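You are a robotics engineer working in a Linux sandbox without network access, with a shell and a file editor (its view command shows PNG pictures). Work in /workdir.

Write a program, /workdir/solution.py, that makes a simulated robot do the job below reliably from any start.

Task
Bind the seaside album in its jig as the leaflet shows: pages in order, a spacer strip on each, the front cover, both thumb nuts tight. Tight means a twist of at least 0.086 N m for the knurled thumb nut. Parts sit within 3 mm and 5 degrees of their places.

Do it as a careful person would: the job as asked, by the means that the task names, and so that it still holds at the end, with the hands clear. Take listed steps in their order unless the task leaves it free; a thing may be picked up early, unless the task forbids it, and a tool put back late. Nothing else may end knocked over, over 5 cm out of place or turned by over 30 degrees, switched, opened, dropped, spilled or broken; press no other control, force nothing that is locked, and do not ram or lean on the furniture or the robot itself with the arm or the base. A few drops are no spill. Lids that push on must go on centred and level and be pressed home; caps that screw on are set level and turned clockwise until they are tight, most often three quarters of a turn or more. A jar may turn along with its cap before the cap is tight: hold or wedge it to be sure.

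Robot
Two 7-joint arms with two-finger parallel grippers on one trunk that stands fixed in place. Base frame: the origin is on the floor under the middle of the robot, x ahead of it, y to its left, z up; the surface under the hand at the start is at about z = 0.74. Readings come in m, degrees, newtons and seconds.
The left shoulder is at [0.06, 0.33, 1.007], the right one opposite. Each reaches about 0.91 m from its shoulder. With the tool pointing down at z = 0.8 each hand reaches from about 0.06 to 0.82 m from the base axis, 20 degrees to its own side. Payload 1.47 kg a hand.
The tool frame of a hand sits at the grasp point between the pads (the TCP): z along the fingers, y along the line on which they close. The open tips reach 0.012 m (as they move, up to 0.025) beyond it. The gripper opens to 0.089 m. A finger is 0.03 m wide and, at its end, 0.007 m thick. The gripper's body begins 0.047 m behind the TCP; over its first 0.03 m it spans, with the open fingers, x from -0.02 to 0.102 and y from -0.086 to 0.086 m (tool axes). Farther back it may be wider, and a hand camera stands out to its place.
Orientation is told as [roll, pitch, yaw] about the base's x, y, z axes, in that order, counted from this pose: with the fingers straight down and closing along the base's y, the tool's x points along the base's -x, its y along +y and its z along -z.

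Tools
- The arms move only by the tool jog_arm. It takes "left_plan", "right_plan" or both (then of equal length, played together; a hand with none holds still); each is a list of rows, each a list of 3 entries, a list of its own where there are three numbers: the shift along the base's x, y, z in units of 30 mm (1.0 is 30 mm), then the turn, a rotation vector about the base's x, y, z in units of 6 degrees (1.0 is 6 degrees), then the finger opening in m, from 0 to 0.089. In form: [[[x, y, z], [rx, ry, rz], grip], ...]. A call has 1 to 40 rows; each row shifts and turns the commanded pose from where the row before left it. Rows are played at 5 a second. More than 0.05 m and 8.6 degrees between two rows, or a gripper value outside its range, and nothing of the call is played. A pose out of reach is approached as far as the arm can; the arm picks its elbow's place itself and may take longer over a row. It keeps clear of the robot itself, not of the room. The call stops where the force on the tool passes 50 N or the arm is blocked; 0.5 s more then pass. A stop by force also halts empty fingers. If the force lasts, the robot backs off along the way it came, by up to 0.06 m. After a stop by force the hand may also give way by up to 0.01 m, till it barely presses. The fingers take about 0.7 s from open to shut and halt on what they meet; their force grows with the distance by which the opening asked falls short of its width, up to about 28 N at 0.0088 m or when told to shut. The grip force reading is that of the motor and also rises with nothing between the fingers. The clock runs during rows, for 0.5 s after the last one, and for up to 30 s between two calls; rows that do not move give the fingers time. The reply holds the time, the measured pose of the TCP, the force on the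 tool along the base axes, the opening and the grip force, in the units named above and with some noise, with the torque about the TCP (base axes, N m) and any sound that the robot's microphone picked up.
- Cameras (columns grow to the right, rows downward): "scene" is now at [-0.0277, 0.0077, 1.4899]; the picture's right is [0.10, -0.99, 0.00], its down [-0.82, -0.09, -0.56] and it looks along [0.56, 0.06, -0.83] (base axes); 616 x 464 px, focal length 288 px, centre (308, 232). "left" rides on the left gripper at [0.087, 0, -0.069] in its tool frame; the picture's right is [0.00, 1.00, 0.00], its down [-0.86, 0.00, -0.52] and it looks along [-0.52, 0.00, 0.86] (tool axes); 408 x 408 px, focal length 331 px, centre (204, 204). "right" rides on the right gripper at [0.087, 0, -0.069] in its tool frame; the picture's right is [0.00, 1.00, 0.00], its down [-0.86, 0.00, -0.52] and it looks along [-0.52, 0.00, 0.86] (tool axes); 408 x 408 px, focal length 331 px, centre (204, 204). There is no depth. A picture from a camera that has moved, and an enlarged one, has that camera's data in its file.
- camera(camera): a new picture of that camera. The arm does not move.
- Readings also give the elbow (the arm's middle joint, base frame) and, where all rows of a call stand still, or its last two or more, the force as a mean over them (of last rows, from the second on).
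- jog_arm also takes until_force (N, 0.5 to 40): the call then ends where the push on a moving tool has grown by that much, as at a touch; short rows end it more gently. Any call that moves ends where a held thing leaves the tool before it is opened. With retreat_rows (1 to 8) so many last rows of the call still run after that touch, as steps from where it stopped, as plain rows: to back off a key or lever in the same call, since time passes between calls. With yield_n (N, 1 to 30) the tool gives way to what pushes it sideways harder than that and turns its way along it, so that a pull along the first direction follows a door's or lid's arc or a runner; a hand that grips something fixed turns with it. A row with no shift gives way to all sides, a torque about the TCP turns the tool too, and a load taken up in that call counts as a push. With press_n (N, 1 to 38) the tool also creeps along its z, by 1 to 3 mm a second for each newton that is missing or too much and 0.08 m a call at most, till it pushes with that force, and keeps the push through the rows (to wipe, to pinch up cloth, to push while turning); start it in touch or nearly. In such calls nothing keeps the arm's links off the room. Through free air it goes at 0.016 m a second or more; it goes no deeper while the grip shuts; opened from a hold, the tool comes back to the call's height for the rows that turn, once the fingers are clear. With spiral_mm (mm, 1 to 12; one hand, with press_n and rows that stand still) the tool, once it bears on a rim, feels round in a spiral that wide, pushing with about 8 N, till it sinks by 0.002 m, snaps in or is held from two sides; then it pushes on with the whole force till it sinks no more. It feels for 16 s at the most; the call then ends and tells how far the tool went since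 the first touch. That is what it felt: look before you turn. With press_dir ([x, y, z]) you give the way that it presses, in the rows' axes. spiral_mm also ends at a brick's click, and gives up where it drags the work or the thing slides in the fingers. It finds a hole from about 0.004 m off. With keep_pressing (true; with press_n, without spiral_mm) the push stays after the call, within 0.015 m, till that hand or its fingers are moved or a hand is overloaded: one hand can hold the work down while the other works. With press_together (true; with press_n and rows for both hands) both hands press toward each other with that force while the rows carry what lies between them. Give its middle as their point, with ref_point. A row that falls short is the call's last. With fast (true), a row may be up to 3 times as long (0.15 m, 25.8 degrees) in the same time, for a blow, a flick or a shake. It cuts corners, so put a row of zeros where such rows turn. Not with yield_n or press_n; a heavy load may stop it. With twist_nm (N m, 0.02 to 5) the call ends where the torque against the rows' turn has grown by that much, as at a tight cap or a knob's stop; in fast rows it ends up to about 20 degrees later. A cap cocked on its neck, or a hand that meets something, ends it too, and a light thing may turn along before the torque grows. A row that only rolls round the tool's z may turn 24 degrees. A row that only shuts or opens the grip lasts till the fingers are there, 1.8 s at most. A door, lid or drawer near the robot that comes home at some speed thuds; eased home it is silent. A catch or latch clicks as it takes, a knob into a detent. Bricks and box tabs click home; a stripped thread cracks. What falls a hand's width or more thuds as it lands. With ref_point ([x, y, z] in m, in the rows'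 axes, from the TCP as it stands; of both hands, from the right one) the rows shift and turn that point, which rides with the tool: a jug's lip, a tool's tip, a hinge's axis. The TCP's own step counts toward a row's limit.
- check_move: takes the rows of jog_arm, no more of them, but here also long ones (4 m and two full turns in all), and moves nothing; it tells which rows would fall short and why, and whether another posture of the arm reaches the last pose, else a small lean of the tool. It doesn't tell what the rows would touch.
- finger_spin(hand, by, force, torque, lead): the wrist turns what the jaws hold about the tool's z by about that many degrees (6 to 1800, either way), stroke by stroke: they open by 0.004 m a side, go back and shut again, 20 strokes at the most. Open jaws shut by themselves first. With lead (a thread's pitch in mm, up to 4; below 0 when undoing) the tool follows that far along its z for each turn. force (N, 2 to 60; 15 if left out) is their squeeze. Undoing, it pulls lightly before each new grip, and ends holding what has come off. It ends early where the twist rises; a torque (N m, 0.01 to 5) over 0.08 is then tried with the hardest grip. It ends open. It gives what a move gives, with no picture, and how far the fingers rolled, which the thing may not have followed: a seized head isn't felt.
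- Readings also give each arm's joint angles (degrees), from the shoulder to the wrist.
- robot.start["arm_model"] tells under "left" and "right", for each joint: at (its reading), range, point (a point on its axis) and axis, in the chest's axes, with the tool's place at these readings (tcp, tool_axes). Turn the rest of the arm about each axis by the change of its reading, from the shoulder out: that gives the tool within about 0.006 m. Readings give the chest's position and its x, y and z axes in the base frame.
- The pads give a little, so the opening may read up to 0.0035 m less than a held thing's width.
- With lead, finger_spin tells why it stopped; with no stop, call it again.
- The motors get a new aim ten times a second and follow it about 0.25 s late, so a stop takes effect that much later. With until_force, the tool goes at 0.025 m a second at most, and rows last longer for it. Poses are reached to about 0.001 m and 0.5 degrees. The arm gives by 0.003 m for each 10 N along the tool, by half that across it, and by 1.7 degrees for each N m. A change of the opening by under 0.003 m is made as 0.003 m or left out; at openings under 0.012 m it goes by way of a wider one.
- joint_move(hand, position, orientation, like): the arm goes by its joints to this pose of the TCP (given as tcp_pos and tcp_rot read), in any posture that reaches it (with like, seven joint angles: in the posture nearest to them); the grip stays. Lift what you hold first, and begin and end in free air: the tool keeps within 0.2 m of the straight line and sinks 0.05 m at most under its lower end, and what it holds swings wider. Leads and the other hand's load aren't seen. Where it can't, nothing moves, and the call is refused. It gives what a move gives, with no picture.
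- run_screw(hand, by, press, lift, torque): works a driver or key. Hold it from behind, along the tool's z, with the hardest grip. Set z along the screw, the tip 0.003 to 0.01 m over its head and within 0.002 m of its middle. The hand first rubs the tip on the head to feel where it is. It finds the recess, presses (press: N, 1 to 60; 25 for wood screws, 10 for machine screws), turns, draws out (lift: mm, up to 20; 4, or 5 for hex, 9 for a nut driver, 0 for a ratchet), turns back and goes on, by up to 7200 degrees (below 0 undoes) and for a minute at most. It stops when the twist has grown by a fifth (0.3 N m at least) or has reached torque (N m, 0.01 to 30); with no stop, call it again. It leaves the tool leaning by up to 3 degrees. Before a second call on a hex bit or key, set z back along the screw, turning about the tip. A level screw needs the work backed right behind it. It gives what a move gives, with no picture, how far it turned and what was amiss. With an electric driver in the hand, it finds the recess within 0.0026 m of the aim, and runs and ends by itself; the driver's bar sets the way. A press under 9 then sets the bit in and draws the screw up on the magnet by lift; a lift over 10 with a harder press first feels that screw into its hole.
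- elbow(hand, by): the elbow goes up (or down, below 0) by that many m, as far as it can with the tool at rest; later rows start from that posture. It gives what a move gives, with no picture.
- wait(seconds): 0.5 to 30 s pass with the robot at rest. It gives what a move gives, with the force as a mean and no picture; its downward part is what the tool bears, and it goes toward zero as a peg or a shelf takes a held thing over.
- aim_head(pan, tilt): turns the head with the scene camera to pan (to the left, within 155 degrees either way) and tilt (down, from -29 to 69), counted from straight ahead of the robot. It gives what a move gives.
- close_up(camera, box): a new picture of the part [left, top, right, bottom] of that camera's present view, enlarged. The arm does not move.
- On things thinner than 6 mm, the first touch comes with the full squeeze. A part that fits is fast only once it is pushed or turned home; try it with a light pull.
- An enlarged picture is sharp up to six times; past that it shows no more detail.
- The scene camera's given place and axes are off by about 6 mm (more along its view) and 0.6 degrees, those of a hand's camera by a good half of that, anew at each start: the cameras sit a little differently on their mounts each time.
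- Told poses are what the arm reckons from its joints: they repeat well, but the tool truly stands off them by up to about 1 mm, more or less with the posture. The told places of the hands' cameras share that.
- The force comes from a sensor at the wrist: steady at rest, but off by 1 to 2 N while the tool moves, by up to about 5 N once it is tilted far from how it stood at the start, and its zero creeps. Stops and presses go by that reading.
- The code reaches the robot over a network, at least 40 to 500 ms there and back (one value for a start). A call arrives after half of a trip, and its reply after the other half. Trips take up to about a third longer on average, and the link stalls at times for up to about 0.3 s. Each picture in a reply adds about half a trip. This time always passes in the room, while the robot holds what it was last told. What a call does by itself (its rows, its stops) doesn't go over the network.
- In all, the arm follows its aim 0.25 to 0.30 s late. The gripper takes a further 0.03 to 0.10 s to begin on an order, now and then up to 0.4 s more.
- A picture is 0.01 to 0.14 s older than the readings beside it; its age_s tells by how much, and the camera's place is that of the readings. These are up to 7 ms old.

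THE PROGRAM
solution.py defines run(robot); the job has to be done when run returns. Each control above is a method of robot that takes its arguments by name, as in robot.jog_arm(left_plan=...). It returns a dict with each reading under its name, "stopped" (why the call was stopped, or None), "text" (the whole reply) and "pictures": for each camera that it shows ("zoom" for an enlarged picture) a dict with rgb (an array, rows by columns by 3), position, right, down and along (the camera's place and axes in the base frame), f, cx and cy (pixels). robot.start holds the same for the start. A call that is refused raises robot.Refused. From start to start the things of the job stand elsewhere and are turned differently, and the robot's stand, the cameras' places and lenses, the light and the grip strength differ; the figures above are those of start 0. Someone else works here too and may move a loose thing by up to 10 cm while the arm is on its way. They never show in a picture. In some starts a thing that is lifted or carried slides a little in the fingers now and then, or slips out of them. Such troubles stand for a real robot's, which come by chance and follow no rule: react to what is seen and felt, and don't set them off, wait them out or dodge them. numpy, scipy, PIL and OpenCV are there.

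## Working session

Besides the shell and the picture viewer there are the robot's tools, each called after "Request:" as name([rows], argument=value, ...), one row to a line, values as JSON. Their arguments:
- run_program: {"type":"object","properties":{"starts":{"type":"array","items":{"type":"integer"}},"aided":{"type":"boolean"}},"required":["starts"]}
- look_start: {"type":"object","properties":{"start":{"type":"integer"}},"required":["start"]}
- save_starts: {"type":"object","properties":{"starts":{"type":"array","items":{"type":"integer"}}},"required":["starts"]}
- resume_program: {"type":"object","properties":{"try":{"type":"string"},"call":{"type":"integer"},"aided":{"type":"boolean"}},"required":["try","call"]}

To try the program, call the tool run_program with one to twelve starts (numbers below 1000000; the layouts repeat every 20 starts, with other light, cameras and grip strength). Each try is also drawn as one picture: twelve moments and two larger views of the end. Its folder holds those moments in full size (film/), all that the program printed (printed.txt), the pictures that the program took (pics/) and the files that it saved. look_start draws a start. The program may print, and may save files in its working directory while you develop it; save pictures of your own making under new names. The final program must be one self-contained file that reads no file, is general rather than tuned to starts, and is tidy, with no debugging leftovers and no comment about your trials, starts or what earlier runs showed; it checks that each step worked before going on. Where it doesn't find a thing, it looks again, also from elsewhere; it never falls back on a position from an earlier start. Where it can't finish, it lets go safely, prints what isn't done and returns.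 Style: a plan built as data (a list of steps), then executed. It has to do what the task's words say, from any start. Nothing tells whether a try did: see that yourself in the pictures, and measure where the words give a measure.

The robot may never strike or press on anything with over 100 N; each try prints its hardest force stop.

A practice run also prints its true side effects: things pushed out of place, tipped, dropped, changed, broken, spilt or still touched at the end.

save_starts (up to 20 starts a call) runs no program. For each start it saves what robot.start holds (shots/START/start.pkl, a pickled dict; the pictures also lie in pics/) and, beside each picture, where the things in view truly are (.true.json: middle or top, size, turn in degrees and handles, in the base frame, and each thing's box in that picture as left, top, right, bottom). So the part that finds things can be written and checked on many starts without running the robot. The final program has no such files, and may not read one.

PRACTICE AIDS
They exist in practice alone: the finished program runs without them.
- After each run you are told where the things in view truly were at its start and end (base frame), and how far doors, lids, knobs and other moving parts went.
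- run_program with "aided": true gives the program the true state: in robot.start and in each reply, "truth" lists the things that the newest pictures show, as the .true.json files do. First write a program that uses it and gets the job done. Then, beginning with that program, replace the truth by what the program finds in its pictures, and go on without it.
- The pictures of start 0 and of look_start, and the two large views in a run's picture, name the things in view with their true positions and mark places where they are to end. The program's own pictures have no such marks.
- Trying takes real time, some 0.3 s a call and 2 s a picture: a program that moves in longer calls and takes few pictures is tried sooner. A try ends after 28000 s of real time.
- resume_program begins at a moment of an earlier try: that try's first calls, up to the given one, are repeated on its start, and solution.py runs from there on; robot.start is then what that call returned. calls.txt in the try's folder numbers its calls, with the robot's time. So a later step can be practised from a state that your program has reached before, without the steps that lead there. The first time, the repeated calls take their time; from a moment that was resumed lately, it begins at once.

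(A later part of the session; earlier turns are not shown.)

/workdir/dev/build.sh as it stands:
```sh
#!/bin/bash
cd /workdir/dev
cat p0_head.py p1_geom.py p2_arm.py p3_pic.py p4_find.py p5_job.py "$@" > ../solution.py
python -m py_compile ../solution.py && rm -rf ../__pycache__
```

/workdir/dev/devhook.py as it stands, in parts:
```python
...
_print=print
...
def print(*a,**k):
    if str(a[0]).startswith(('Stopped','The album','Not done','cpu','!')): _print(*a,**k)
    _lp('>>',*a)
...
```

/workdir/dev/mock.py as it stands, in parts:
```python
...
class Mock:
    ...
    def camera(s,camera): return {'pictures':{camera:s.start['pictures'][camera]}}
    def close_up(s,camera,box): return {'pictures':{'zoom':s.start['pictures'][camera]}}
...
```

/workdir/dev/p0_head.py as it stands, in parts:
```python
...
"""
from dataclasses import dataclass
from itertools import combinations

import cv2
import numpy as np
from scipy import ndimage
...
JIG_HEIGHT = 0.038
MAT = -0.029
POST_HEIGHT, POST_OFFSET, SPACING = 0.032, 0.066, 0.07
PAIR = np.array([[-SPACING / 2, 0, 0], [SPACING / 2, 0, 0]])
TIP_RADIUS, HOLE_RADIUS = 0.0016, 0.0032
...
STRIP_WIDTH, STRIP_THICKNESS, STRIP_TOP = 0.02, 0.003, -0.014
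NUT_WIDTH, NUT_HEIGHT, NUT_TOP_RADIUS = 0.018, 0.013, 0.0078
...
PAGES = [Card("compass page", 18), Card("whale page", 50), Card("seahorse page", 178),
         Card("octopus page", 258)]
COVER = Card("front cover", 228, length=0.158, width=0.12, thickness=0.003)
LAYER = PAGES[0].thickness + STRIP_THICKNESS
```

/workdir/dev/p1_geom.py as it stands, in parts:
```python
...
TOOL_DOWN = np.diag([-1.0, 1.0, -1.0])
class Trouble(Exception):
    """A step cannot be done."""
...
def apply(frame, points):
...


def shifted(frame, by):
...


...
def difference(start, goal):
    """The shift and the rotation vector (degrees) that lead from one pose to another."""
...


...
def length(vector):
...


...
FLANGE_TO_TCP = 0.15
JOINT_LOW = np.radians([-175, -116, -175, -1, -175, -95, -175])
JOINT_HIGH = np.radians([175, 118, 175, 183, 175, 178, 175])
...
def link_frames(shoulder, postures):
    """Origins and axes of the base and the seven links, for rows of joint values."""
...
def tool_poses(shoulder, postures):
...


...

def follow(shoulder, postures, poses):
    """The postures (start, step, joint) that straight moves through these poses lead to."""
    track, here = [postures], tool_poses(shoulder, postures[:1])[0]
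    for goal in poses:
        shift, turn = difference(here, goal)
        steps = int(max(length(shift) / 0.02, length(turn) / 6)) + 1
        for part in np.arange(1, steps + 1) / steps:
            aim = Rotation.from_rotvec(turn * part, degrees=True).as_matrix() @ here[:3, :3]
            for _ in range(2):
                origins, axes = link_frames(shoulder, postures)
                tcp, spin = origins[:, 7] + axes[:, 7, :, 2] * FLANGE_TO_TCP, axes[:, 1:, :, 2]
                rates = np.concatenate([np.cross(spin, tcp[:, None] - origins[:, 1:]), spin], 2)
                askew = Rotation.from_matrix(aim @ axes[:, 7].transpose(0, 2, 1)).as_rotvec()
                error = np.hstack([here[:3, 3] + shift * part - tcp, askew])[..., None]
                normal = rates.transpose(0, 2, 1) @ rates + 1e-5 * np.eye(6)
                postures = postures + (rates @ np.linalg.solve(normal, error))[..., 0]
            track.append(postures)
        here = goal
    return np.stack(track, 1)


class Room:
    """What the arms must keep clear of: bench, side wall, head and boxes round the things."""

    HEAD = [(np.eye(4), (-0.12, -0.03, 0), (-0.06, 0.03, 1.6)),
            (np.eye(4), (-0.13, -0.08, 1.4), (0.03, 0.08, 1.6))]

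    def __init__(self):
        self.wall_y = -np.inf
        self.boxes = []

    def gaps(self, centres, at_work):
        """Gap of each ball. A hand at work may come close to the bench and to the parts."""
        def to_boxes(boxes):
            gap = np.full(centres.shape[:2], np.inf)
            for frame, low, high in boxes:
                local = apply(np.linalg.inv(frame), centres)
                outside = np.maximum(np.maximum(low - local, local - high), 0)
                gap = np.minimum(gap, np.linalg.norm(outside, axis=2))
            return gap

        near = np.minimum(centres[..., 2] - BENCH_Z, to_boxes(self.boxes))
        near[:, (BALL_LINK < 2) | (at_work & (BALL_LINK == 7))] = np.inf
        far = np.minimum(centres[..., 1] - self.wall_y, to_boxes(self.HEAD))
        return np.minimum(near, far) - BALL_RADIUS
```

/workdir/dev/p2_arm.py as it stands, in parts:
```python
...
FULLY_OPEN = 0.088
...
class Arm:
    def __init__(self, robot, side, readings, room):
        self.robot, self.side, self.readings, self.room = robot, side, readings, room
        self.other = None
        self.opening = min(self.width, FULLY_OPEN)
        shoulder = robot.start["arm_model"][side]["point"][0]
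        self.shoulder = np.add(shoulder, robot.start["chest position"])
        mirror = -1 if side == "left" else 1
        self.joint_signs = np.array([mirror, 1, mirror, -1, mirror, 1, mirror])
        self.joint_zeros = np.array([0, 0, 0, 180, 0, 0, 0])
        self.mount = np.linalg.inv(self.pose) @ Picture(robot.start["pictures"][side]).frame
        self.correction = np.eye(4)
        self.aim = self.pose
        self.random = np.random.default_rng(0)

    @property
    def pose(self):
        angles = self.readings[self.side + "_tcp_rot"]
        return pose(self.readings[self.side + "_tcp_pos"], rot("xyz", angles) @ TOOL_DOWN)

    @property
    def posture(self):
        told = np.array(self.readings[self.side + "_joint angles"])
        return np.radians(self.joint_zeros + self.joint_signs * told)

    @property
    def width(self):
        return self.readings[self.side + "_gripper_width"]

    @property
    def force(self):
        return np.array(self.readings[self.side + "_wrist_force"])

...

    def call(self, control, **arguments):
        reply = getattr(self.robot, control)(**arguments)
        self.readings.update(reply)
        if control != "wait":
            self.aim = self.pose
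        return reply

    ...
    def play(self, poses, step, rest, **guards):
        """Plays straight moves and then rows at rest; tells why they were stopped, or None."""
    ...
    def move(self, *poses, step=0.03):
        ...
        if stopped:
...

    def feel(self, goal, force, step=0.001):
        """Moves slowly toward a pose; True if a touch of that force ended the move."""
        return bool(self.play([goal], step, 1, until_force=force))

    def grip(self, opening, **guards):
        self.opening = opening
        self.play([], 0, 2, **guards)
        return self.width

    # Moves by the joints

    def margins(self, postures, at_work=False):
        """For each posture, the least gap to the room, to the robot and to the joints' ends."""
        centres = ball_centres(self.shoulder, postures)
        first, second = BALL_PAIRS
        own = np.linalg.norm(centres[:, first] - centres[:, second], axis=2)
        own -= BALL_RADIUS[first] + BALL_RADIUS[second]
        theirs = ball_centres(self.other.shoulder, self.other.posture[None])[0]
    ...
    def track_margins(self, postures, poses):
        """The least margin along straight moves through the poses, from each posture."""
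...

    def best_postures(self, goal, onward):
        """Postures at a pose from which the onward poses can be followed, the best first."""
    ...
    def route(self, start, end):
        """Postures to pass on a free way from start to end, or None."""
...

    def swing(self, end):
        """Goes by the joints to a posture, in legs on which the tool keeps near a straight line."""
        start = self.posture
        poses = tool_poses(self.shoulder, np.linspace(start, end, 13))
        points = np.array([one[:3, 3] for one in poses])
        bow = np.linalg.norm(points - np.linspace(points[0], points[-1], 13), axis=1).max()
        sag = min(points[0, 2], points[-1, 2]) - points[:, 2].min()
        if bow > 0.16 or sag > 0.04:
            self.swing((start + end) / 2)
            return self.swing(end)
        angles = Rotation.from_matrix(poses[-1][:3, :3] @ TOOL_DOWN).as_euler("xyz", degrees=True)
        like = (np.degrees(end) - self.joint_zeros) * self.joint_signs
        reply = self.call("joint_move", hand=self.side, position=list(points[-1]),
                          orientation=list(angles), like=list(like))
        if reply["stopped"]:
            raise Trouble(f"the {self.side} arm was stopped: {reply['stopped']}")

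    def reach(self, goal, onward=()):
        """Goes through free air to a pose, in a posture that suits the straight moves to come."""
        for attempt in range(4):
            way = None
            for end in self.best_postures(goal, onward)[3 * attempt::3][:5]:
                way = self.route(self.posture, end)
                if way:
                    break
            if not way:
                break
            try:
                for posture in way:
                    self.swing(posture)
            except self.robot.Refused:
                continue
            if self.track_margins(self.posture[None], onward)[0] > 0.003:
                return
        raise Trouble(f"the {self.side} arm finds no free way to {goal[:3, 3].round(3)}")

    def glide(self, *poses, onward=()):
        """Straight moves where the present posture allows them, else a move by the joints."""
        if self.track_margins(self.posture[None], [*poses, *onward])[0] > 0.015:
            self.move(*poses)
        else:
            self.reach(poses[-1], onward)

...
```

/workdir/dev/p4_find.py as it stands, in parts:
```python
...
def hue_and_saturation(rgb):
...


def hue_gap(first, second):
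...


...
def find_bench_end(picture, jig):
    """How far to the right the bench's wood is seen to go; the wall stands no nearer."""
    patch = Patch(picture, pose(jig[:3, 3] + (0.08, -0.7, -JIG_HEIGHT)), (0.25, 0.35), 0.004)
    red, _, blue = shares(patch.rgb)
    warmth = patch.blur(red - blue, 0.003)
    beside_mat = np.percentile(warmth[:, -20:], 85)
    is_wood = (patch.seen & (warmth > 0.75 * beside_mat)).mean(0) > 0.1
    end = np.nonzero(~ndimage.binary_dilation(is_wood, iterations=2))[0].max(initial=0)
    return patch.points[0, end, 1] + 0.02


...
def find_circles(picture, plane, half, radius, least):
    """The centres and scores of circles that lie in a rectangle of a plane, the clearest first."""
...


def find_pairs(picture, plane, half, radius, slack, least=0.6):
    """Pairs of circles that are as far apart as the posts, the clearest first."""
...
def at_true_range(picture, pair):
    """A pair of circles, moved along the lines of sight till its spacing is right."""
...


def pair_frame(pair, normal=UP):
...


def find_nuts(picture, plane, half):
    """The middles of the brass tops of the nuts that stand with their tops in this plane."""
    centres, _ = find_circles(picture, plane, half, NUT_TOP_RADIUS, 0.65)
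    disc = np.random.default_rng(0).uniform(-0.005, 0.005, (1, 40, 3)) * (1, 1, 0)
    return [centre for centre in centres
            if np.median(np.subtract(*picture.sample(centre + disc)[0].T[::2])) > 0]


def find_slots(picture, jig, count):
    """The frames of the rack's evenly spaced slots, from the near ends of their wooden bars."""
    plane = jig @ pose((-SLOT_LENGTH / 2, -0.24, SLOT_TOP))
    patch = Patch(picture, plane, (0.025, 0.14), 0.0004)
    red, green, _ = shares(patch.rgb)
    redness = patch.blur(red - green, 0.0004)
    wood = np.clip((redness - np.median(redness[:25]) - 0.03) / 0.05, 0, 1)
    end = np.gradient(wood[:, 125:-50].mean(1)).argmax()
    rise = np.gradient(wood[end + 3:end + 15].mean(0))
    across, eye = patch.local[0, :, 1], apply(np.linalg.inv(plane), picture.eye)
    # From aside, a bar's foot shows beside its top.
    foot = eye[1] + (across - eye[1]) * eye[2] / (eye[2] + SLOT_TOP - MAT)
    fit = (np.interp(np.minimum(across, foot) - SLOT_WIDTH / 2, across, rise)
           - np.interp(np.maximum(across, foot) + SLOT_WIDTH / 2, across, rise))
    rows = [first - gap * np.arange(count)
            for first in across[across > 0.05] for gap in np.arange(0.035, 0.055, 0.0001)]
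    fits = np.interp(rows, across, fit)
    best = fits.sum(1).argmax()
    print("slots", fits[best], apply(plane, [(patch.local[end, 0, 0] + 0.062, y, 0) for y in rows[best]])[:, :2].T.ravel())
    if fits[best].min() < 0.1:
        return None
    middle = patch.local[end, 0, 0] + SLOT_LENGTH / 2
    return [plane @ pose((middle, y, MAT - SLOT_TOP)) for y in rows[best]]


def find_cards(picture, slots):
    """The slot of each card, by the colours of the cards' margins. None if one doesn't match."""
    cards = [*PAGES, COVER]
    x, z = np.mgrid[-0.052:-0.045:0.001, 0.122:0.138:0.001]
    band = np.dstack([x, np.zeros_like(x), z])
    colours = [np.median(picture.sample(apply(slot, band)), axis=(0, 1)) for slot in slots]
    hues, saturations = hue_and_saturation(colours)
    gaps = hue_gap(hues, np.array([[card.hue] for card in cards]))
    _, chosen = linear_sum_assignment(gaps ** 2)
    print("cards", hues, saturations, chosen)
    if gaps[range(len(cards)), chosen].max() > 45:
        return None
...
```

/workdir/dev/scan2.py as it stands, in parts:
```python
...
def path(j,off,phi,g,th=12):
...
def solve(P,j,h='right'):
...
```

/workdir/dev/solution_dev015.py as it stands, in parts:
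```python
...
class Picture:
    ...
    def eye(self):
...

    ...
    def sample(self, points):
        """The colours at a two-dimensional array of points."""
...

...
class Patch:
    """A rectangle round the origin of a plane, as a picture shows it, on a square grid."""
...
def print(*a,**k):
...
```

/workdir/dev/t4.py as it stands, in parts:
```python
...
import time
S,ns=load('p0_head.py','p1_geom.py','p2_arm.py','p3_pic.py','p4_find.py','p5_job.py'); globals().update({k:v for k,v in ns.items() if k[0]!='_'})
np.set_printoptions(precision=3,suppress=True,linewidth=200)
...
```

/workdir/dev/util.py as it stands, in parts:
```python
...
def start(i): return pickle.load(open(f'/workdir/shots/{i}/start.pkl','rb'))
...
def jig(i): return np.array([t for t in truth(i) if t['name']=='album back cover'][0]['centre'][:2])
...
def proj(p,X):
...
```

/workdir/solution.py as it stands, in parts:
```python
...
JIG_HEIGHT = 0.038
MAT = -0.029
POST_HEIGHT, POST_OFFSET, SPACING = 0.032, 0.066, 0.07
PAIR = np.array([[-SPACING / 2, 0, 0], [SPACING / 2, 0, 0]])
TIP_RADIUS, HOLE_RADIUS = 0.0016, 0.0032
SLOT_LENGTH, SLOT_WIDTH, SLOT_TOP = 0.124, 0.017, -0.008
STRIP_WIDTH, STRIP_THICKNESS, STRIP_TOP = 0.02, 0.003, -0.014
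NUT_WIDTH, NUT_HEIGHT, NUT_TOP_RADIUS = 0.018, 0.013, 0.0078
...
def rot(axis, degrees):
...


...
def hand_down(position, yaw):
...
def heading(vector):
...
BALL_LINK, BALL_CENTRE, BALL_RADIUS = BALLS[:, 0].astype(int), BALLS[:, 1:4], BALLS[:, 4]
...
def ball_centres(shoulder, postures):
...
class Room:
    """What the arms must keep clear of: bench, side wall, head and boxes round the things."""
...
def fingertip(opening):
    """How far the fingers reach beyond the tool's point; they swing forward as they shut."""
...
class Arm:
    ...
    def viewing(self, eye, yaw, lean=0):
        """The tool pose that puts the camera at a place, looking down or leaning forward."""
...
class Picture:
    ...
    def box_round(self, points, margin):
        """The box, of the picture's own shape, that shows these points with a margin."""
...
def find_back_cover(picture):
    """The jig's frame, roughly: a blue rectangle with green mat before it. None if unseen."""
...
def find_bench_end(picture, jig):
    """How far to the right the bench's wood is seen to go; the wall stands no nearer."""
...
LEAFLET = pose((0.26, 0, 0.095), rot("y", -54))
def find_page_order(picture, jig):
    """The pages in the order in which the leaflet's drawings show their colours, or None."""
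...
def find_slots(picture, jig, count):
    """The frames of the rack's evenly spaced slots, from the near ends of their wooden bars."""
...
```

```bash
cd /workdir/dev; mkdir -p old; cp p[0-5]*.py old/; python - <<'E'
s=open('p0_head.py').read()
s=s.replace('''from dataclasses import dataclass
from itertools import combinations
''','''from dataclasses import dataclass
from functools import partial
from itertools import combinations
from typing import Callable
''')
s=s.replace('''MAT = -0.029
''','''MAT, MAT_MIDDLE, MAT_HALF = -0.029, (-0.02, 0), (0.16, 0.33)
''')
s=s.replace('''LAYER = PAGES[0].thickness + STRIP_THICKNESS
''','''LAYER = PAGES[0].thickness + STRIP_THICKNESS
ALBUM_TOP = len(PAGES) * LAYER + COVER.thickness
NUT_PITCH_MM, TIGHT = 0.7, 0.086
''')
open('p0_head.py','w').write(s)

s=open('p1_geom.py').read()
a=s.index('def follow('); b=s.index('class Room')
s=s[:a]+'''def nudged(shoulder, postures, goal):
    """The postures after one least step toward a pose, in which joints near their ends lag."""
    origins, axes = link_frames(shoulder, postures)
    tcp, spin = origins[:, 7] + axes[:, 7, :, 2] * FLANGE_TO_TCP, axes[:, 1:, :, 2]
    rates = np.concatenate([np.cross(spin, tcp[:, None] - origins[:, 1:]), spin], 2)
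    askew = Rotation.from_matrix(goal[:3, :3] @ axes[:, 7].transpose(0, 2, 1)).as_rotvec()
    error = np.hstack([goal[:3, 3] - tcp, askew])[..., None]

    def least_step(weights):
        weighted = rates * weights[..., None]
        normal = rates.transpose(0, 2, 1) @ weighted + 1e-5 * np.eye(6)
        return (weighted @ np.linalg.solve(normal, error))[..., 0]

    rising = least_step(np.ones_like(postures)) > 0
    travel = np.where(rising, JOINT_HIGH - postures, postures - JOINT_LOW)
    return postures + least_step(np.clip(travel / np.radians(8), 0.1, 1) ** 2)


def follow(shoulder, postures, poses):
    """The postures (start, step, joint) that straight moves through these poses lead to."""
    track, here = [postures], tool_poses(shoulder, postures[:1])[0]
    for goal in poses:
        shift, turn = difference(here, goal)
        steps = int(max(length(shift) / 0.02, length(turn) / 6)) + 1
        for part in np.arange(1, steps + 1) / steps:
            axes = Rotation.from_rotvec(turn * part, degrees=True).as_matrix() @ here[:3, :3]
            aim = pose(here[:3, 3] + shift * part, axes)
            track.append(nudged(shoulder, nudged(shoulder, track[-1], aim), aim))
        here = goal
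    return np.stack(track, 1)


'''+s[b:]
open('p1_geom.py','w').write(s)

s=open('p2_arm.py').read()
s=s.replace('''        self.opening = min(self.width, FULLY_OPEN)
''','''        self.opening = self.release_opening = FULLY_OPEN
        self.trail, self.way_out = [], []
''')
a=s.index('    @property\n    def force'); b=s.index('    def call(')
s=s[:a]+'''    @property
    def holds(self):
        return self.width > self.opening + 0.001

    @property
    def twist(self):
        """The torque against a clockwise turn of a tool that points down."""
        return self.readings[self.side + "_ft_torque"][2]

'''+s[b:]
a=s.index('    def feel('); b=s.index('    # Moves by the joints')
s=s[:a]+'''    def settle(self, goal):
        """A short move, repeated till the tool stands exactly over its goal."""
        for _ in range(3):
            self.move(goal, step=0.004)
            if length(difference(self.pose, goal)[0][:2]) < 0.0003:
                return

    def feel(self, goal, force=3, step=0.001):
        """Moves slowly toward a pose; True if a touch of that force ended the move."""
        return bool(self.play([goal], step, 1, until_force=force))

    def grip(self, opening):
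        self.opening = opening
        self.play([], 0, 2)

    # Holding things. The trail leads from where the held thing was taken to where it is now; the
    # way out leads the open fingers from between the parts into free air.

    def enter(self, grasp, back, opening, slack=0.002):
        """Brings the open fingers round a thing, feeling their way for the last stretch."""
        before = grasp @ pose((0, 0, -back))
        self.grip(opening)
        self.release_opening, self.way_out = opening, [self.aim]
        self.move(before)
        self.way_out.insert(0, before)
        if self.feel(grasp, 3.5, 0.003):
            if length(difference(self.pose, grasp)[0]) > slack:
                raise Trouble("the fingers do not go round the part")
            self.move(self.aim @ pose((0, 0, -0.0005)))

    def lift(self, opening, height):
        """Shuts the fingers and lifts what is between them; tells where it was taken."""
        self.grip(opening)
        taken_at = self.pose
        if not self.holds:
            raise Trouble("the fingers shut on nothing")
        if self.feel(shifted(self.aim, (0, 0, 0.015)), 15, 0.005):
            raise Trouble("the part does not come along")
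        self.trail = [taken_at, shifted(taken_at, (0, 0, height))]
        self.move(self.trail[-1], step=0.025)
        return taken_at

    def carry(self, *poses):
        for goal in poses:
            self.move(goal, step=0.025)
            self.trail.append(goal)
        self.check_hold()

    def check_hold(self):
        if not self.holds:
            raise Trouble("the part has left the fingers")

    def hand_over(self, opening, *way_out):
        """Notes that the held thing is where it belongs, and how the fingers are to leave it."""
        self.trail, self.release_opening, self.way_out = [], opening, list(way_out)

    def retreat(self):
        """Sets down what is still being carried where it was taken, opens and draws back."""
        trail, self.trail = self.trail, []
        if trail:
            blocked = self.play(trail[:0:-1], 0.02, 1)
            if blocked or not self.holds:
                self.way_out = [self.aim]
            if self.holds:
                self.feel(shifted(self.aim, (0, 0, -0.3)) if blocked else trail[0], 3, 0.004)
        if self.way_out:
            for extra in (0, 0.005, 0.01):
                self.grip(self.release_opening + extra)
                if self.width > self.release_opening - 0.003:
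                    break
            else:
                raise Trouble("the fingers do not open")
            self.move(self.way_out[0], step=0.006)
            self.move(*self.way_out[1:])
            self.way_out = []

'''+s[b:]
a=s.index('    def swing('); b=s.index('    def glide(')
s=s[:a]+'''    def swing(self, end):
        """Goes by the joints to a posture, in legs that keep the tool near a straight line.

        Tells whether the arm took the postures that were meant.
        """
        line = np.linspace(self.posture, end, 13)
        poses = tool_poses(self.shoulder, line)
        points = np.array([one[:3, 3] for one in poses])
        bow = np.linalg.norm(points - np.linspace(points[0], points[-1], 13), axis=1).max()
        sag = min(points[0, 2], points[-1, 2]) - points[:, 2].min()
        if bow > 0.16 or sag > 0.04:
            # With the upper arm upright, a pose does not tell the first and third joints apart.
            halfway = max(line[[6, 5, 7, 4, 8]], key=lambda posture: min(abs(posture[1]), 0.2))
            return self.swing(halfway) and self.swing(end)
        angles = Rotation.from_matrix(poses[-1][:3, :3] @ TOOL_DOWN).as_euler("xyz", degrees=True)
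        like = (np.degrees(end) - self.joint_zeros) * self.joint_signs
        try:
            reply = self.call("joint_move", hand=self.side, position=list(points[-1]),
                              orientation=list(angles), like=list(like))
        except self.robot.Refused:
            return False
        if reply["stopped"]:
            raise Trouble(f"the {self.side} arm was stopped: {reply['stopped']}")
        return abs(self.posture - end).max() < np.radians(25)

    def reach(self, goal, onward=()):
        """Goes through free air to a pose, in a posture that suits the straight moves to come."""
        postures = self.best_postures(goal, onward)
        for attempt in range(5):
            ways = (self.route(self.posture, end) for end in postures[2 * attempt::3][:5])
            way = next(filter(None, ways), None)
            if way is None:
                break
            all(self.swing(posture) for posture in way)
            if (length(difference(self.pose, goal)[0]) < 0.01
                    and self.track_margins(self.posture[None], [goal, *onward])[0] > 0.003):
                return
        raise Trouble(f"the {self.side} arm finds no free way to {goal[:3, 3].round(3)}")

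'''+s[b:]
open('p2_arm.py','w').write(s)

s=open('p4_find.py').read()
s=s.replace("return patch.points[0, end, 1] + 0.02\n","return patch.points[0, end, 1] + 0.025\n")
a=s.index('def find_nuts('); b=s.index('def find_slots')
s=s[:a]+'''def colours_at(picture, frame, half):
    """A list of the colours in a small rectangle round a frame's origin."""
    return Patch(picture, frame, half, min(half) / 4).rgb.reshape(-1, 3)


def find_strips(picture, plane, half, slack, least):
    """The frames of spacer strips that lie near a plane: two holes with plain brown between."""
    strips = []
    for pair in find_pairs(picture, plane, half, HOLE_RADIUS, slack, least):
        strip = pair_frame(at_true_range(picture, pair))
        dark, usual, light = np.percentile(colours_at(picture, strip, (0.027, 0.006)),
                                           (5, 50, 95), axis=0)
        if usual[0] > usual[2] and (light - dark).sum() < 0.4 * usual.sum():
            strips.append(strip)
    return strips


def find_nuts(picture, plane, half, least=0.65):
    """The frames of the brass or glinting tops of nuts that stand with their tops in a plane."""
    nuts = []
    for centre in find_circles(picture, plane, half, NUT_TOP_RADIUS, least)[0]:
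        nut = pose(centre, plane[:3, :3])
        red, _, blue = np.median(colours_at(picture, nut, (0.005, 0.005)), axis=0)
        if red > min(1.1 * blue, 240):
            nuts.append(nut)
    return nuts


def find_top_layer(picture, spine):
    """Whether a strip lies uppermost between the posts, and the colour of the card beside it."""
    between = np.median(colours_at(picture, spine, (0.022, 0.005)), axis=0)
    beside = np.median(colours_at(picture, spine @ pose((0, -0.016, 0)), (0.03, 0.003)), axis=0)
    differs = abs(np.log((between + 5) / (beside + 5))).max() > 0.11
    print("top", between, beside, np.log((between + 5) / (beside + 5)), hue_and_saturation(beside))
    return differs and between[0] > between[2], beside


def has_colour(rgb, card):
    hue, saturation = hue_and_saturation(rgb)
    return saturation < 0.08 or hue_gap(hue, card.hue) < 35


'''+s[b:]
a=s.index('def find_cards')
s=s[:a]+'''def find_cards(picture, slots, cards):
    """The slot's number for each card, by the colours of the margins. None if one is amiss."""
    x, z = np.mgrid[-0.052:-0.045:0.001, 0.122:0.138:0.001]
    band = np.dstack([x, np.zeros_like(x), z])
    colours = np.array([np.median(picture.sample(apply(slot, band)), axis=(0, 1))
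                        for slot in slots.values()])
    gaps = hue_gap(hue_and_saturation(colours)[0], np.array([[card.hue] for card in cards]))
    _, chosen = linear_sum_assignment(gaps ** 2)
    print("cards", hue_and_saturation(colours), chosen)
    if not all(map(has_colour, colours[chosen], cards)):
        return None
    return {card: list(slots)[index] for card, index in zip(cards, chosen)}
'''
open('p4_find.py','w').write(s)
E
python - <<'E'
import sys; sys.path.insert(0,'/workdir/dev')
from util import *
rows=[]
for s in [*range(20),*range(2000,2040)]:
    st=start(s); J=jig(s%20); r=[s]
    for c in ('scene','left','right'):
        p=st['pictures'][c]
        X=np.array([[J[0]+x,J[1]+y,.749] for x in np.linspace(-.17,.12,30) for y in np.linspace(-.32,.32,60)])
        uv=proj(p,X).round().astype(int); ok=(uv>0).all(1)&(uv[:,0]<p['rgb'].shape[1])&(uv[:,1]<p['rgb'].shape[0])
        v=p['rgb'][uv[ok,1],uv[ok,0]].astype(float); v=v[v[:,1]>v[:,0]*1.1] if len(v) else v
        r.append(np.median(v,0).round().astype(int).tolist() if len(v)>20 else None)
    rows.append(r)
rows=[r for r in rows if r[2]]
rows.sort(key=lambda r:r[2][1])
for r in rows[:4]+rows[-6:]: print(r)
rows.sort(key=lambda r:r[2][0]/r[2][2]); print()
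for r in rows[:3]+rows[-3:]: print(r)
E
```

```text
[2023, [69, 87, 79], [63, 80, 70], [89, 116, 103]]
[2003, [71, 91, 83], [64, 83, 77], [82, 105, 100]]
[2007, [73, 90, 80], [63, 83, 77], [92, 119, 113]]
[2018, [65, 80, 73], [69, 84, 77], [103, 125, 113]]
[2017, [75, 98, 92], [96, 127, 121], [81, 110, 108]]
[2012, [120, 158, 152], [92, 129, 126], [86, 130, 132]]
[2, [65, 84, 79], [99, 131, 126], [90, 115, 108]]
[2037, [85, 111, 110], [100, 131, 124], [111, 142, 140]]
[10, [76, 95, 86], [108, 133, 121], [88, 110, 101]]
[2015, [84, 101, 94], [111, 143, 136], [102, 127, 121]]

[2006, [62, 89, 92], [77, 111, 114], [67, 93, 93]]
[2012, [120, 158, 152], [92, 129, 126], [86, 130, 132]]
[14, [67, 91, 91], [75, 99, 100], [83, 109, 107]]
[2033, [79, 96, 81], [81, 100, 86], [81, 101, 91]]
[2039, [74, 92, 82], [91, 112, 96], [93, 114, 103]]
[4, [67, 83, 74], [73, 87, 74], [103, 114, 93]]
```

```bash
cd /workdir/dev; cat > p5_job.py <<'E'


# ---------------------------------------------------------------------------------------------
# The job

NEAR, FAR = 0, 1
CARD_TILT = rot("x", -13)
SURE_TWIST, AMPLE_TWIST = 1.2 * TIGHT, 1.5 * TIGHT

# Shifts of a view for a second and third look, and of a part that rests on a post's tip. The
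# latter run along the hand camera's line of sight, where it judges worst.
OTHER_VIEWS = [(0, 0, 0), (0.02, 0.02, 0.01), (-0.02, 0.02, 0.02)]
NUDGES = [0, 0.001, -0.001, 0.002, -0.002]

# Where on the board to look for loose parts: where they belong, then all round.
STRIP_PLACES = [(0, 0.13), (0, 0.27), (0.08, 0.27), (0, 0.4), (-0.12, 0.27), (-0.12, 0.1)]
NUT_PLACES = [(-0.08, 0.15), (-0.08, 0.3), (0.03, 0.1), (0.03, 0.3), (-0.16, 0.1), (-0.16, 0.3)]


def card_grip(card):
    """The tool's pose in a card's frame: the pads take the margin at its side."""
    axes = rot("z", -24) @ np.array([[-1, 0, 0], [0, 0, 1], [0, 1, 0]])
    along = 0.091 - card.length / 2 - POST_OFFSET
    return pose((-card.width / 2 - 0.0105, along, -card.thickness / 2), axes)


def above(frame, height, ahead=0.0):
    """The left hand's working pose over a frame: fingers down, camera on the far side."""
    return frame @ hand_down((ahead, 0, height), 180)


class Binder:
    def __init__(self, robot):
        self.robot, self.room, readings = robot, Room(), dict(robot.start)
        self.left = Arm(robot, "left", readings, self.room)
        self.right = Arm(robot, "right", readings, self.room)
        self.left.other, self.right.other = self.right, self.left
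        centres = ball_centres(self.right.shoulder, self.right.posture[None])[0]
        self.room.wall_y = self.known_free_y = (centres[:, 1] - BALL_RADIUS).min()
        self.jig = self.posts = self.wall_offset = self.order = None
        self.posts_found = self.calibrated = False
        self.slots, self.slot_of, self.emptied = None, None, set()
        self.top = None
        self.nuts, self.twists = {NEAR: None, FAR: None}, {NEAR: 0, FAR: 0}

    def set_posts(self, posts):
        self.posts = posts
        self.jig = posts @ pose((0, -POST_OFFSET, -POST_HEIGHT))
        self.room.wall_y = min(self.jig[1, 3] + self.wall_offset, self.known_free_y)
        self.room.boxes = [(self.jig, (-0.066, -0.085, -0.04), (0.066, 0.085, 0.035)),
                           (self.jig, (-0.066, -0.32, -0.04), (0.066, -0.12, 0.13)),
                           (self.jig, (0.16, -0.3, -0.04), (0.37, 0.3, 0.235))]

    def recover(self):
        for arm in (self.right, self.left):
            arm.retreat()

    def park_hands(self):
        self.recover()
        self.right.glide(self.jig @ pose((-0.05, -0.46, 0.27), rot("y", -24) @ TOOL_DOWN))
        self.left.glide(self.jig @ hand_down((-0.06, 0.36, 0.2), 180))

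    def hands_are_clear(self):
        return all(not arm.holds and length(arm.pose[:3, 3] - self.jig[:3, 3]) > 0.3
                   for arm in (self.left, self.right))

    # Looking and touching

    def scene_pictures(self):
        """Pictures from the head: as it stands, then turned to either side."""
        for pan in (None, 0, 20, -20):
            if pan is not None:
                self.robot.aim_head(pan=pan, tilt=50)
            yield Picture(self.robot.camera(camera="scene")["pictures"]["scene"])

    def search(self, view, find, onward=()):
        """What `find` sees with the left hand at a pose, else from beside it."""
        for aside in OTHER_VIEWS:
            self.left.glide(shifted(view, aside), onward=onward)
            found = find()
            if found:
                return found
        return None

    def search_board(self, places, find, what):
        """The loose part that is nearest to the posts, in the first view that shows one."""
        self.left.grip(FULLY_OPEN)
        for place in places:
            spot = self.jig @ pose((*place, 0))
            try:
                self.left.glide(above(spot, 0.185, 0.025),
                                onward=[above(spot, 0.03), above(self.posts, 0.04)])
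            except Trouble:
                self.left.glide(above(spot, 0.185, 0.025))
            parts = find(self.left.look(), spot)
            if parts:
                return min(parts, key=lambda part: length(part[:3, 3] - self.posts[:3, 3]))
        raise Trouble(f"no {what} is in sight")

    def touch(self, surface, doubt):
        """The height of a surface, felt with the shut fingers; they end back where they were."""
        left, reach = self.left, fingertip(0)
        left.grip(0)
        left.hand_over(FULLY_OPEN, left.aim)
        left.move(above(surface, reach + doubt))
        touched = left.feel(above(surface, reach - doubt))
        height = left.pose[2, 3] - reach
        left.move(*left.way_out)
        left.retreat()
        if not touched:
            raise Trouble("the fingers do not feel what was seen")
        return height

    def see_tips(self, reach, slack):
        """A picture of the posts and the places of their tips in it, or None."""
        picture = self.left.look(apply(self.posts, PAIR), reach + 0.006)
        half = (SPACING / 2 + reach, reach)
        for pair in find_pairs(picture, self.posts, half, TIP_RADIUS, slack):
            if (pair[1] - pair[0]) @ self.posts[:3, 0] > 0.85 * SPACING:
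                return picture, pair
        return None

    def measure_posts(self, view):
        """Takes the posts' place anew, as the camera sees it from there; gives the picture."""
        seen = self.search(view, lambda: self.see_tips(0.005, 0.001) or self.see_tips(0.03, 0.001))
        if not seen:
            raise Trouble("the posts' tips do not show")
        print("posts", (apply(np.linalg.inv(self.posts), seen[1]) - PAIR)[:, :2].ravel() * 1000)
        self.set_posts(pair_frame(seen[1]))
        return seen[0]

    def watching(self):
        """Where the left hand stands while the right one threads a card."""
        return self.posts @ self.left.viewing((0, 0.035, 0.17), 90, 4)

    def over_posts(self):
        return self.posts @ hand_down((-0.035, -0.01, 0.06), 180)

    # Getting to know the bench

    def find_jig(self):
        for picture in self.scene_pictures():
            jig = find_back_cover(picture)
            if jig is not None:
                self.wall_offset = find_bench_end(picture, jig) - jig[1, 3]
                return self.set_posts(jig @ pose((0, POST_OFFSET, POST_HEIGHT)))
        self.left.glide(shifted(self.left.pose, (-0.05, 0.12, 0.1)))
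        self.right.glide(shifted(self.right.pose, (-0.05, 0, 0.15)))
        raise Trouble("the jig is not in sight")

    def read_leaflet(self):
        self.park_hands()
        corners = [(x, y, 0) for x in (-0.17, 0.17) for y in (-0.27, 0.27)]
        for whole in self.scene_pictures():
            box = whole.box_round(apply(self.jig @ LEAFLET, corners), 0.02)
            zoom = self.robot.close_up(camera="scene", box=box)["pictures"]["zoom"]
            self.order = find_page_order(Picture(zoom), self.jig)
            if self.order:
                return
        self.order = self.search(self.jig @ self.left.viewing((-0.08, 0, 0.35), 0, 55),
                                 lambda: find_page_order(self.left.look(), self.jig))

    def find_posts(self):
        """Finds the posts' tips by sight and their height by a touch on the back cover."""
        seen = self.search(self.watching(), lambda: self.see_tips(0.035, 0.009))
        if not seen:
            raise Trouble("the posts are not in sight")
        posts = pair_frame(at_true_range(*seen))
        self.set_posts(shifted(posts, (0, 0, self.posts[2, 3] - posts[2, 3])))
        spot = self.jig @ pose((0, 0.04, 0), rot("z", -90))
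        self.left.glide(above(spot, 0.1), onward=[above(spot, 0.02)])
        error = self.touch(spot, 0.02) - spot[2, 3]
        self.set_posts(shifted(self.posts, (0, 0, error)))
        self.left.correction = pose((0, 0, posts[2, 3] - self.posts[2, 3]))
        print("face", self.jig[2, 3], self.left.correction[2, 3])
        self.posts_found = True

    def calibrate(self):
        """Fits the left camera's mount and the posts' place to views from several sides."""
        left, sightings = self.left, []
        views = [self.posts @ hand_down((0, 0.055, 0.07), 90), self.watching(),
                 self.posts @ hand_down((-0.025, 0.025, 0.08), 135),
                 self.posts @ left.viewing((0, 0, 0.15), 180), self.over_posts()]
        for view in views:
            seen = self.search(view, lambda: self.see_tips(0.014, 0.004))
            if seen:
                sightings.append((seen[0].frame, apply(np.linalg.inv(seen[0].frame), seen[1])))

        def unpack(values):
            turn = Rotation.from_rotvec(values[3:6], degrees=True).as_matrix()
            return (pose(values[:3] / 1000, turn),
                    self.posts @ pose((*values[6:8] / 1000, 0), rot("z", values[8])))

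        def misses(values):
            correction, posts = unpack(values)
            rows = [values[:3] / 3.5, values[3:6] / 0.35]
            for frame, seen in sightings:
                true = apply(np.linalg.inv(frame @ correction) @ posts, PAIR)
                rows.append((seen * true[:, 2:] / seen[:, 2:] - true)[:, :2].ravel() / 0.00025)
            return np.concatenate(rows)

        fit = least_squares(misses, np.zeros(9), loss="soft_l1", f_scale=2)
        print("calibration", len(sightings), fit.x, abs(fit.fun[6:]).max() / 4)
        if len(sightings) < 4 or np.median(abs(fit.fun)) > 2:
            raise Trouble("the views of the posts do not agree")
        correction, posts = unpack(fit.x)
        left.correction = left.correction @ correction
        print("correction", left.correction.ravel().tolist())
        self.set_posts(posts)
        self.calibrated = True

    def read_rack(self, cards):
        """Finds the slots, and in which of them each of these cards stands."""
        left = self.left
        ends = apply(self.jig, [(-0.065, -0.11, SLOT_TOP), (-0.065, -0.35, SLOT_TOP)])
        self.slots = self.search(self.jig @ left.viewing((-0.066, -0.23, 0.29), 180),
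                                 lambda: find_slots(left.look(ends), self.jig, len(PAGES) + 1))
        if not self.slots:
            raise Trouble("the rack's slots do not show")
        filled = {n: slot for n, slot in enumerate(self.slots) if n not in self.emptied}
        self.slot_of = self.search(self.jig @ left.viewing((-0.08, -0.05, 0.27), 90, 35),
                                   lambda: find_cards(left.look(), filled, cards))
        if not self.slot_of:
            raise Trouble("the cards are not seen in the rack")

    # The stack. Its top is known only from the newest look at it.

    def cards_from(self, level):
        return [*self.order, COVER][level:]

    def look_at_stack(self, view, height):
        self.top = None
        picture = self.measure_posts(view)
        self.top = find_top_layer(picture, self.posts @ pose((0, 0, height - POST_HEIGHT)))

    def card_is_on(self, level):
        card = self.cards_from(level)[0]
        self.look_at_stack(self.over_posts(), LAYER * level + card.thickness)
        is_strip, colour = self.top
        if is_strip or not has_colour(colour, card):
            return False
        if self.slot_of:
            self.emptied.add(self.slot_of[card])
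        return True

    def strip_is_on(self, level):
        self.look_at_stack(self.watching(), LAYER * (level + 1))
        return self.top[0]

    # Pages and cover

    def card_at(self, height):
        """A held card's frame with its holes over the posts, so high above their tips."""
        return self.posts @ pose((0, 0, height), CARD_TILT)

    def add_card(self, level):
        right, card = self.right, self.cards_from(level)[0]
        if not self.slot_of:
            self.read_rack(self.cards_from(level))
        self.measure_posts(self.watching())
        # After any trouble the rack is looked at again.
        slot_of, self.slot_of = self.slot_of, None
        hold = card_grip(card)
        standing = pose((0, card.thickness / 2, card.length / 2 - POST_OFFSET), rot("x", -90))
        grasp = self.slots[slot_of[card]] @ standing @ hold
        before, lifted = grasp @ pose((0, 0, -0.04)), shifted(grasp, (0, 0, 0.18))
        carry = [self.card_at(0.115) @ pose((0, -0.01, 0)) @ hold, self.card_at(0.016) @ hold]
        bottom = max(-0.008, LAYER * level + 0.0075 - POST_HEIGHT)
        away = -0.04 * self.posts[:3, 0]
        right.glide(shifted(before, (0, 0, 0.1)), onward=[
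            before, grasp, lifted, *carry, shifted(self.card_at(bottom) @ hold, away)])
        right.enter(grasp, 0.04, 0.018)
        right.lift(0, 0.18)
        right.carry(*carry)
        self.thread_card(hold, bottom)
        self.slot_of = slot_of
        aside = shifted(right.aim, away)
        right.hand_over(0.015, aside, shifted(aside, (0, 0, 0.1)), lifted)
        right.retreat()

    def thread_card(self, hold, bottom):
        """Steers the held card's holes over the posts by sight and lowers it on them."""
        right = self.right
        for nudge in NUDGES:
            for height in (0.016, 0.008):
                right.move(self.card_at(height) @ hold, step=0.005)
                hold = self.measure_card(hold)
            aside = (nudge, 0, 0)
            right.settle(shifted(self.card_at(0.005) @ hold, aside))
            touched = right.feel(shifted(self.card_at(bottom) @ hold, aside))
            right.check_hold()
            if not touched:
                return
        raise Trouble("the card does not go on the posts")

    def measure_card(self, hold):
        """The right hand's pose in the frame of its card, from the card's holes."""
        expected = self.right.pose @ np.linalg.inv(hold)
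        for reach in (0.02, 0.045):
            picture = self.left.look(apply(expected, PAIR), reach)
            half = (SPACING / 2 + reach, reach)
            pairs = find_pairs(picture, expected, half, HOLE_RADIUS, 0.004)
            if pairs:
                seen = pair_frame(at_true_range(picture, pairs[0]), expected[:3, 2])
                print("card", *difference(expected, seen), "to posts", *difference(self.posts, seen))
                return np.linalg.inv(seen) @ self.right.pose
        raise Trouble("the card's holes do not show")

    # Spacer strips and nuts

    def lower_on(self, place, hold, hover, deepest, enough):
        """Lowers what the left hand holds on to a place, trying to either side where it sticks.

        Heights are those of the part's frame above the place. Tells the height that it came to.
        """
        left = self.left
        for nudge in NUDGES:
            left.settle(place @ pose((nudge, 0, hover)) @ hold)
            left.feel(place @ pose((nudge, 0, deepest)) @ hold, 3.5)
            left.check_hold()
            height = (left.pose @ np.linalg.inv(hold))[2, 3] - place[2, 3]
            print("lowered", nudge, height, deepest, enough)
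            if height < enough:
                return height
            left.move(shifted(left.aim, (0, 0, hover - height)), step=0.004)
        raise Trouble("the part does not go on the posts")

    def loose_strips(self, picture, spot):
        strips = find_strips(picture, spot @ pose((0, 0, STRIP_TOP)), (0.15, 0.17), 0.01, 0.7)
        return [strip for strip in strips
                if length(difference(strip, self.posts)[0][:2]) > 0.008]

    def add_strip(self, level):
        left = self.left
        if not self.top or self.top[0]:
            raise Trouble("the page is not seen to be bare")
        self.top = None
        rough = self.search_board(STRIP_PLACES, self.loose_strips, "spacer strip")
        hold = above(np.eye(4), fingertip(STRIP_WIDTH) - STRIP_THICKNESS - 0.004)
        strips = self.search(
            above(rough, 0.08),
            lambda: find_strips(left.look(apply(rough, PAIR), 0.02), rough, (0.055, 0.02), 0.004, 0.6),
            onward=[rough @ hold, above(rough, 0.09), above(self.posts, 0.01)])
        if not strips:
            raise Trouble("the spacer strip is no longer where it was")
        print("strip at", rough[:3, 3], strips[0][:3, 3], heading(strips[0][:3, 0]))
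        left.enter(strips[0] @ hold, 0.012, 0.034, slack=0.0055)
        hold = np.linalg.inv(strips[0]) @ left.lift(0.016, self.posts[2, 3] + 0.03 - rough[2, 3])
        left.carry(self.posts @ pose((0, 0, 0.018)) @ hold)
        expected = left.pose @ np.linalg.inv(hold)
        picture = left.look(apply(expected, PAIR), 0.02)
        pairs = find_pairs(picture, expected, (0.055, 0.005), HOLE_RADIUS, 0.005, 0.4)
        if not pairs:
            raise Trouble("the strip's holes do not show")
        seen = pair_frame(pairs[0], expected[:3, 2])
        print("strip", *difference(expected, seen), length(pairs[0][0] - pairs[0][1]))
        seat = LAYER * (level + 1) - POST_HEIGHT
        self.lower_on(self.posts, np.linalg.inv(seen) @ left.pose, 0.006, seat - 0.001, seat + 0.007)
        left.move(shifted(left.aim, (0, 0, 0.0015)), step=0.002)
        left.hand_over(0.026, shifted(left.aim, (0, 0, 0.02)), shifted(left.aim, (0, 0, 0.07)))
        left.retreat()
        left.grip(FULLY_OPEN)

    def floor_at(self, point):
        """The height, in the jig's frame, of what lies under a point: cover, mat or bench."""
        place = apply(np.linalg.inv(self.jig), point)[:2]
        if np.all(abs(place) < (COVER.width / 2, COVER.length / 2)):
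            return ALBUM_TOP
        return MAT if np.all(abs(place - MAT_MIDDLE) < MAT_HALF) else -JIG_HEIGHT

    def loose_nuts(self, picture, spot):
        tips = apply(self.posts, PAIR)
        return [nut for floor in (MAT, ALBUM_TOP, -JIG_HEIGHT)
                for nut in find_nuts(picture, spot @ pose((0, 0, floor + NUT_HEIGHT)), (0.13, 0.15))
                if self.floor_at(nut[:3, 3]) == floor
                and np.linalg.norm((tips - nut[:3, 3])[:, :2], axis=1).min() > 0.012]

    def set_nut(self, side):
        """Fetches a nut and sets it on a post; it stays in the fingers."""
        left, post = self.left, self.posts @ pose(PAIR[side])
        rough = self.search_board(NUT_PLACES, self.loose_nuts, "nut")
        hold = above(np.eye(4), fingertip(NUT_WIDTH) - 0.01)
        nuts = self.search(above(rough, 0.07),
                           lambda: find_nuts(left.look(rough[:3, 3], 0.025), rough, (0.015, 0.015)),
                           onward=[rough @ hold, above(rough, 0.1), above(post, 0.02)])
        if not nuts:
            raise Trouble("the nut is no longer where it was")
        print("nut at", rough[:3, 3], nuts[0][:3, 3])
        left.enter(nuts[0] @ hold, 0.015, 0.04)
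        hold = np.linalg.inv(nuts[0]) @ left.lift(0.011, post[2, 3] + 0.04 - rough[2, 3])
        left.carry(post @ pose((0, 0, NUT_HEIGHT + 0.018)) @ hold)
        expected = left.pose @ np.linalg.inv(hold)
        picture = left.look([expected[:3, 3], post[:3, 3]], 0.015)
        nuts = find_nuts(picture, expected, (0.012, 0.003), 0.5)
        tips, _ = find_circles(picture, post, (0.003, 0.003), TIP_RADIUS, 0.55)
        if not nuts:
            raise Trouble("the nut does not show in the fingers")
        print("nut", (nuts[0][:3, 3] - expected[:3, 3]) * 1000, "post", (tips - post[:3, 3]) * 1000)
        if len(tips):
            post = pose(tips[0], post[:3, :3])
        self.lower_on(post, np.linalg.inv(nuts[0]) @ left.pose, NUT_HEIGHT + 0.003,
                      NUT_HEIGHT - 0.008, NUT_HEIGHT - 0.003)
        left.hand_over(0.034, shifted(left.aim, (0, 0, 0.06)))

    def nut_is_down(self, side):
        """Finds the nut on a post by sight and touch, and tells whether it sits on the cover."""
        left, self.nuts[side] = self.left, None
        seated = self.posts @ pose(PAIR[side] + (0, 0, ALBUM_TOP + NUT_HEIGHT - POST_HEIGHT))

        def look():
            picture = left.look(seated[:3, 3], 0.025)
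            return picture if find_nuts(picture, seated, (0.008, 0.004), 0.5) else None

        picture = self.search(above(seated, 0.06, -0.02), look, onward=[above(seated, 0.01)])
        if not picture:
            return False
        excess = self.touch(seated, 0.012) - seated[2, 3]
        nuts = find_nuts(picture, shifted(seated, (0, 0, excess)), (0.008, 0.004), 0.5)
        self.nuts[side] = nuts[0] if nuts else seated
        print("nut excess", excess, (self.nuts[side][:3, 3] - seated[:3, 3]) * 1000)
        return abs(excess) < 0.002

    def go_round_nut(self, side):
        nut = self.nuts[side]
        grasp = above(nut, fingertip(NUT_WIDTH) - 0.009)
        self.left.glide(above(nut, 0.06), onward=[grasp])
        self.left.enter(grasp, 0.015, 0.034)
        self.left.settle(grasp)

    def screw_nut(self, side):
        left = self.left
        if self.nuts[side] is None:
            self.set_nut(side)
        else:
            self.go_round_nut(side)
        wrist = left.posture[6]
        for _ in range(3):
            if left.call("finger_spin", hand="left", by=1080, lead=NUT_PITCH_MM,
                         torque=AMPLE_TWIST)["stopped"]:
                break
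        left.opening = left.release_opening
        left.move(shifted(left.aim, (0, 0, 0.05)))
        left.way_out = []
        unwind = np.degrees(wrist - left.posture[6])
        left.move(*[left.aim @ pose(axes=rot("z", unwind * part)) for part in (0.5, 1)])
        left.grip(FULLY_OPEN)

    def tighten(self, side):
        """Turns a nut on in small steps and notes the twist that it is felt to bear."""
        left = self.left
        if not self.nut_is_down(side):
            raise Trouble("the nut does not sit on the cover")
        self.go_round_nut(side)
        idle = []
        for _ in range(5):
            left.call("wait", seconds=0.5)
            idle.append(left.twist)
        left.grip(0)
        left.check_hold()
        felt = [0]
        while len(felt) < 14 and self.twists[side] < AMPLE_TWIST:
            if left.play([left.aim @ pose(axes=rot("z", 5))], 0.02, 0):
                break
            felt.append(left.twist - np.mean(idle))
            self.twists[side] = max(self.twists[side], np.mean(felt[-2:]))
        print("! twist", np.round(idle, 2), np.round(felt, 2), round(self.twists[side], 3))
        left.retreat()

    def is_tight(self, side):
        return self.twists[side] > SURE_TWIST


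# ---------------------------------------------------------------------------------------------
# The plan

TRIES = 4


@dataclass(frozen=True)
class Step:
    name: str
    do: Callable
    worked: Callable


def make_plan(job):
    plan = [Step("finding the jig", job.find_jig, lambda: job.jig is not None),
            Step("reading the leaflet", job.read_leaflet, lambda: job.order),
            Step("finding the posts", job.find_posts, lambda: job.posts_found),
            Step("calibrating the hand camera", job.calibrate, lambda: job.calibrated)]

    def add(name, do, worked, which):
        plan.append(Step(name, partial(do, which), partial(worked, which)))

    for level in range(len(PAGES)):
        add(f"page {level + 1}", job.add_card, job.card_is_on, level)
        add(f"spacer strip {level + 1}", job.add_strip, job.strip_is_on, level)
    add("the front cover", job.add_card, job.card_is_on, len(PAGES))
    for side, name in ((FAR, "far"), (NEAR, "near")):
        add(f"screwing on the {name} nut", job.screw_nut, job.nut_is_down, side)
    for side, name in ((FAR, "far"), (NEAR, "near")):
        add(f"tightening the {name} nut", job.tighten, job.is_tight, side)
    return plan + [Step("taking the hands away", job.park_hands, job.hands_are_clear)]


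def run(robot):
    job = Binder(robot)
    plan = make_plan(job)

    def guarded(name, action):
        """The action's result, or None after telling its trouble."""
        try:
            return action()
        except (Trouble, robot.Refused) as trouble:
            print(f"{name}: {trouble}")
            return None

    for number, step in enumerate(plan):
        for _ in range(TRIES):
            print("==", step.name)
            guarded(step.name, step.do)
            guarded(step.name, job.recover)
            if guarded(step.name, step.worked):
                break
        else:
            if job.jig is not None:
                guarded("giving up", job.park_hands)
            print("Not done:", ", ".join(step.name for step in plan[number:]))
            return
    print("The album is bound; its nuts bore twists of",
          " and ".join(f"{twist:.3f}" for twist in job.twists.values()), "N m.")
E
python - <<'E'
s=open('/workdir/dev/devhook.py').read()
s=s.replace("if str(a[0]).startswith(('Stopped','The album','Not done','cpu','!')): _print(*a,**k)","if ': ' in str(a[0]) or str(a[0]).startswith(('The album','Not done','cpu','!')): _print(*a,**k)")
open('/workdir/dev/devhook.py','w').write(s)
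E
./build.sh devhook.py; python -m pyflakes ../solution.py 2>/dev/null | head; awk 'length>100' p[0-5]*.py
```

```text
    print("slots", fits[best], apply(plane, [(patch.local[end, 0, 0] + 0.062, y, 0) for y in rows[best]])[:, :2].T.ravel())
                print("card", *difference(expected, seen), "to posts", *difference(self.posts, seen))
            lambda: find_strips(left.look(apply(rough, PAIR), 0.02), rough, (0.055, 0.02), 0.004, 0.6),
        self.lower_on(self.posts, np.linalg.inv(seen) @ left.pose, 0.006, seat - 0.001, seat + 0.007)
```

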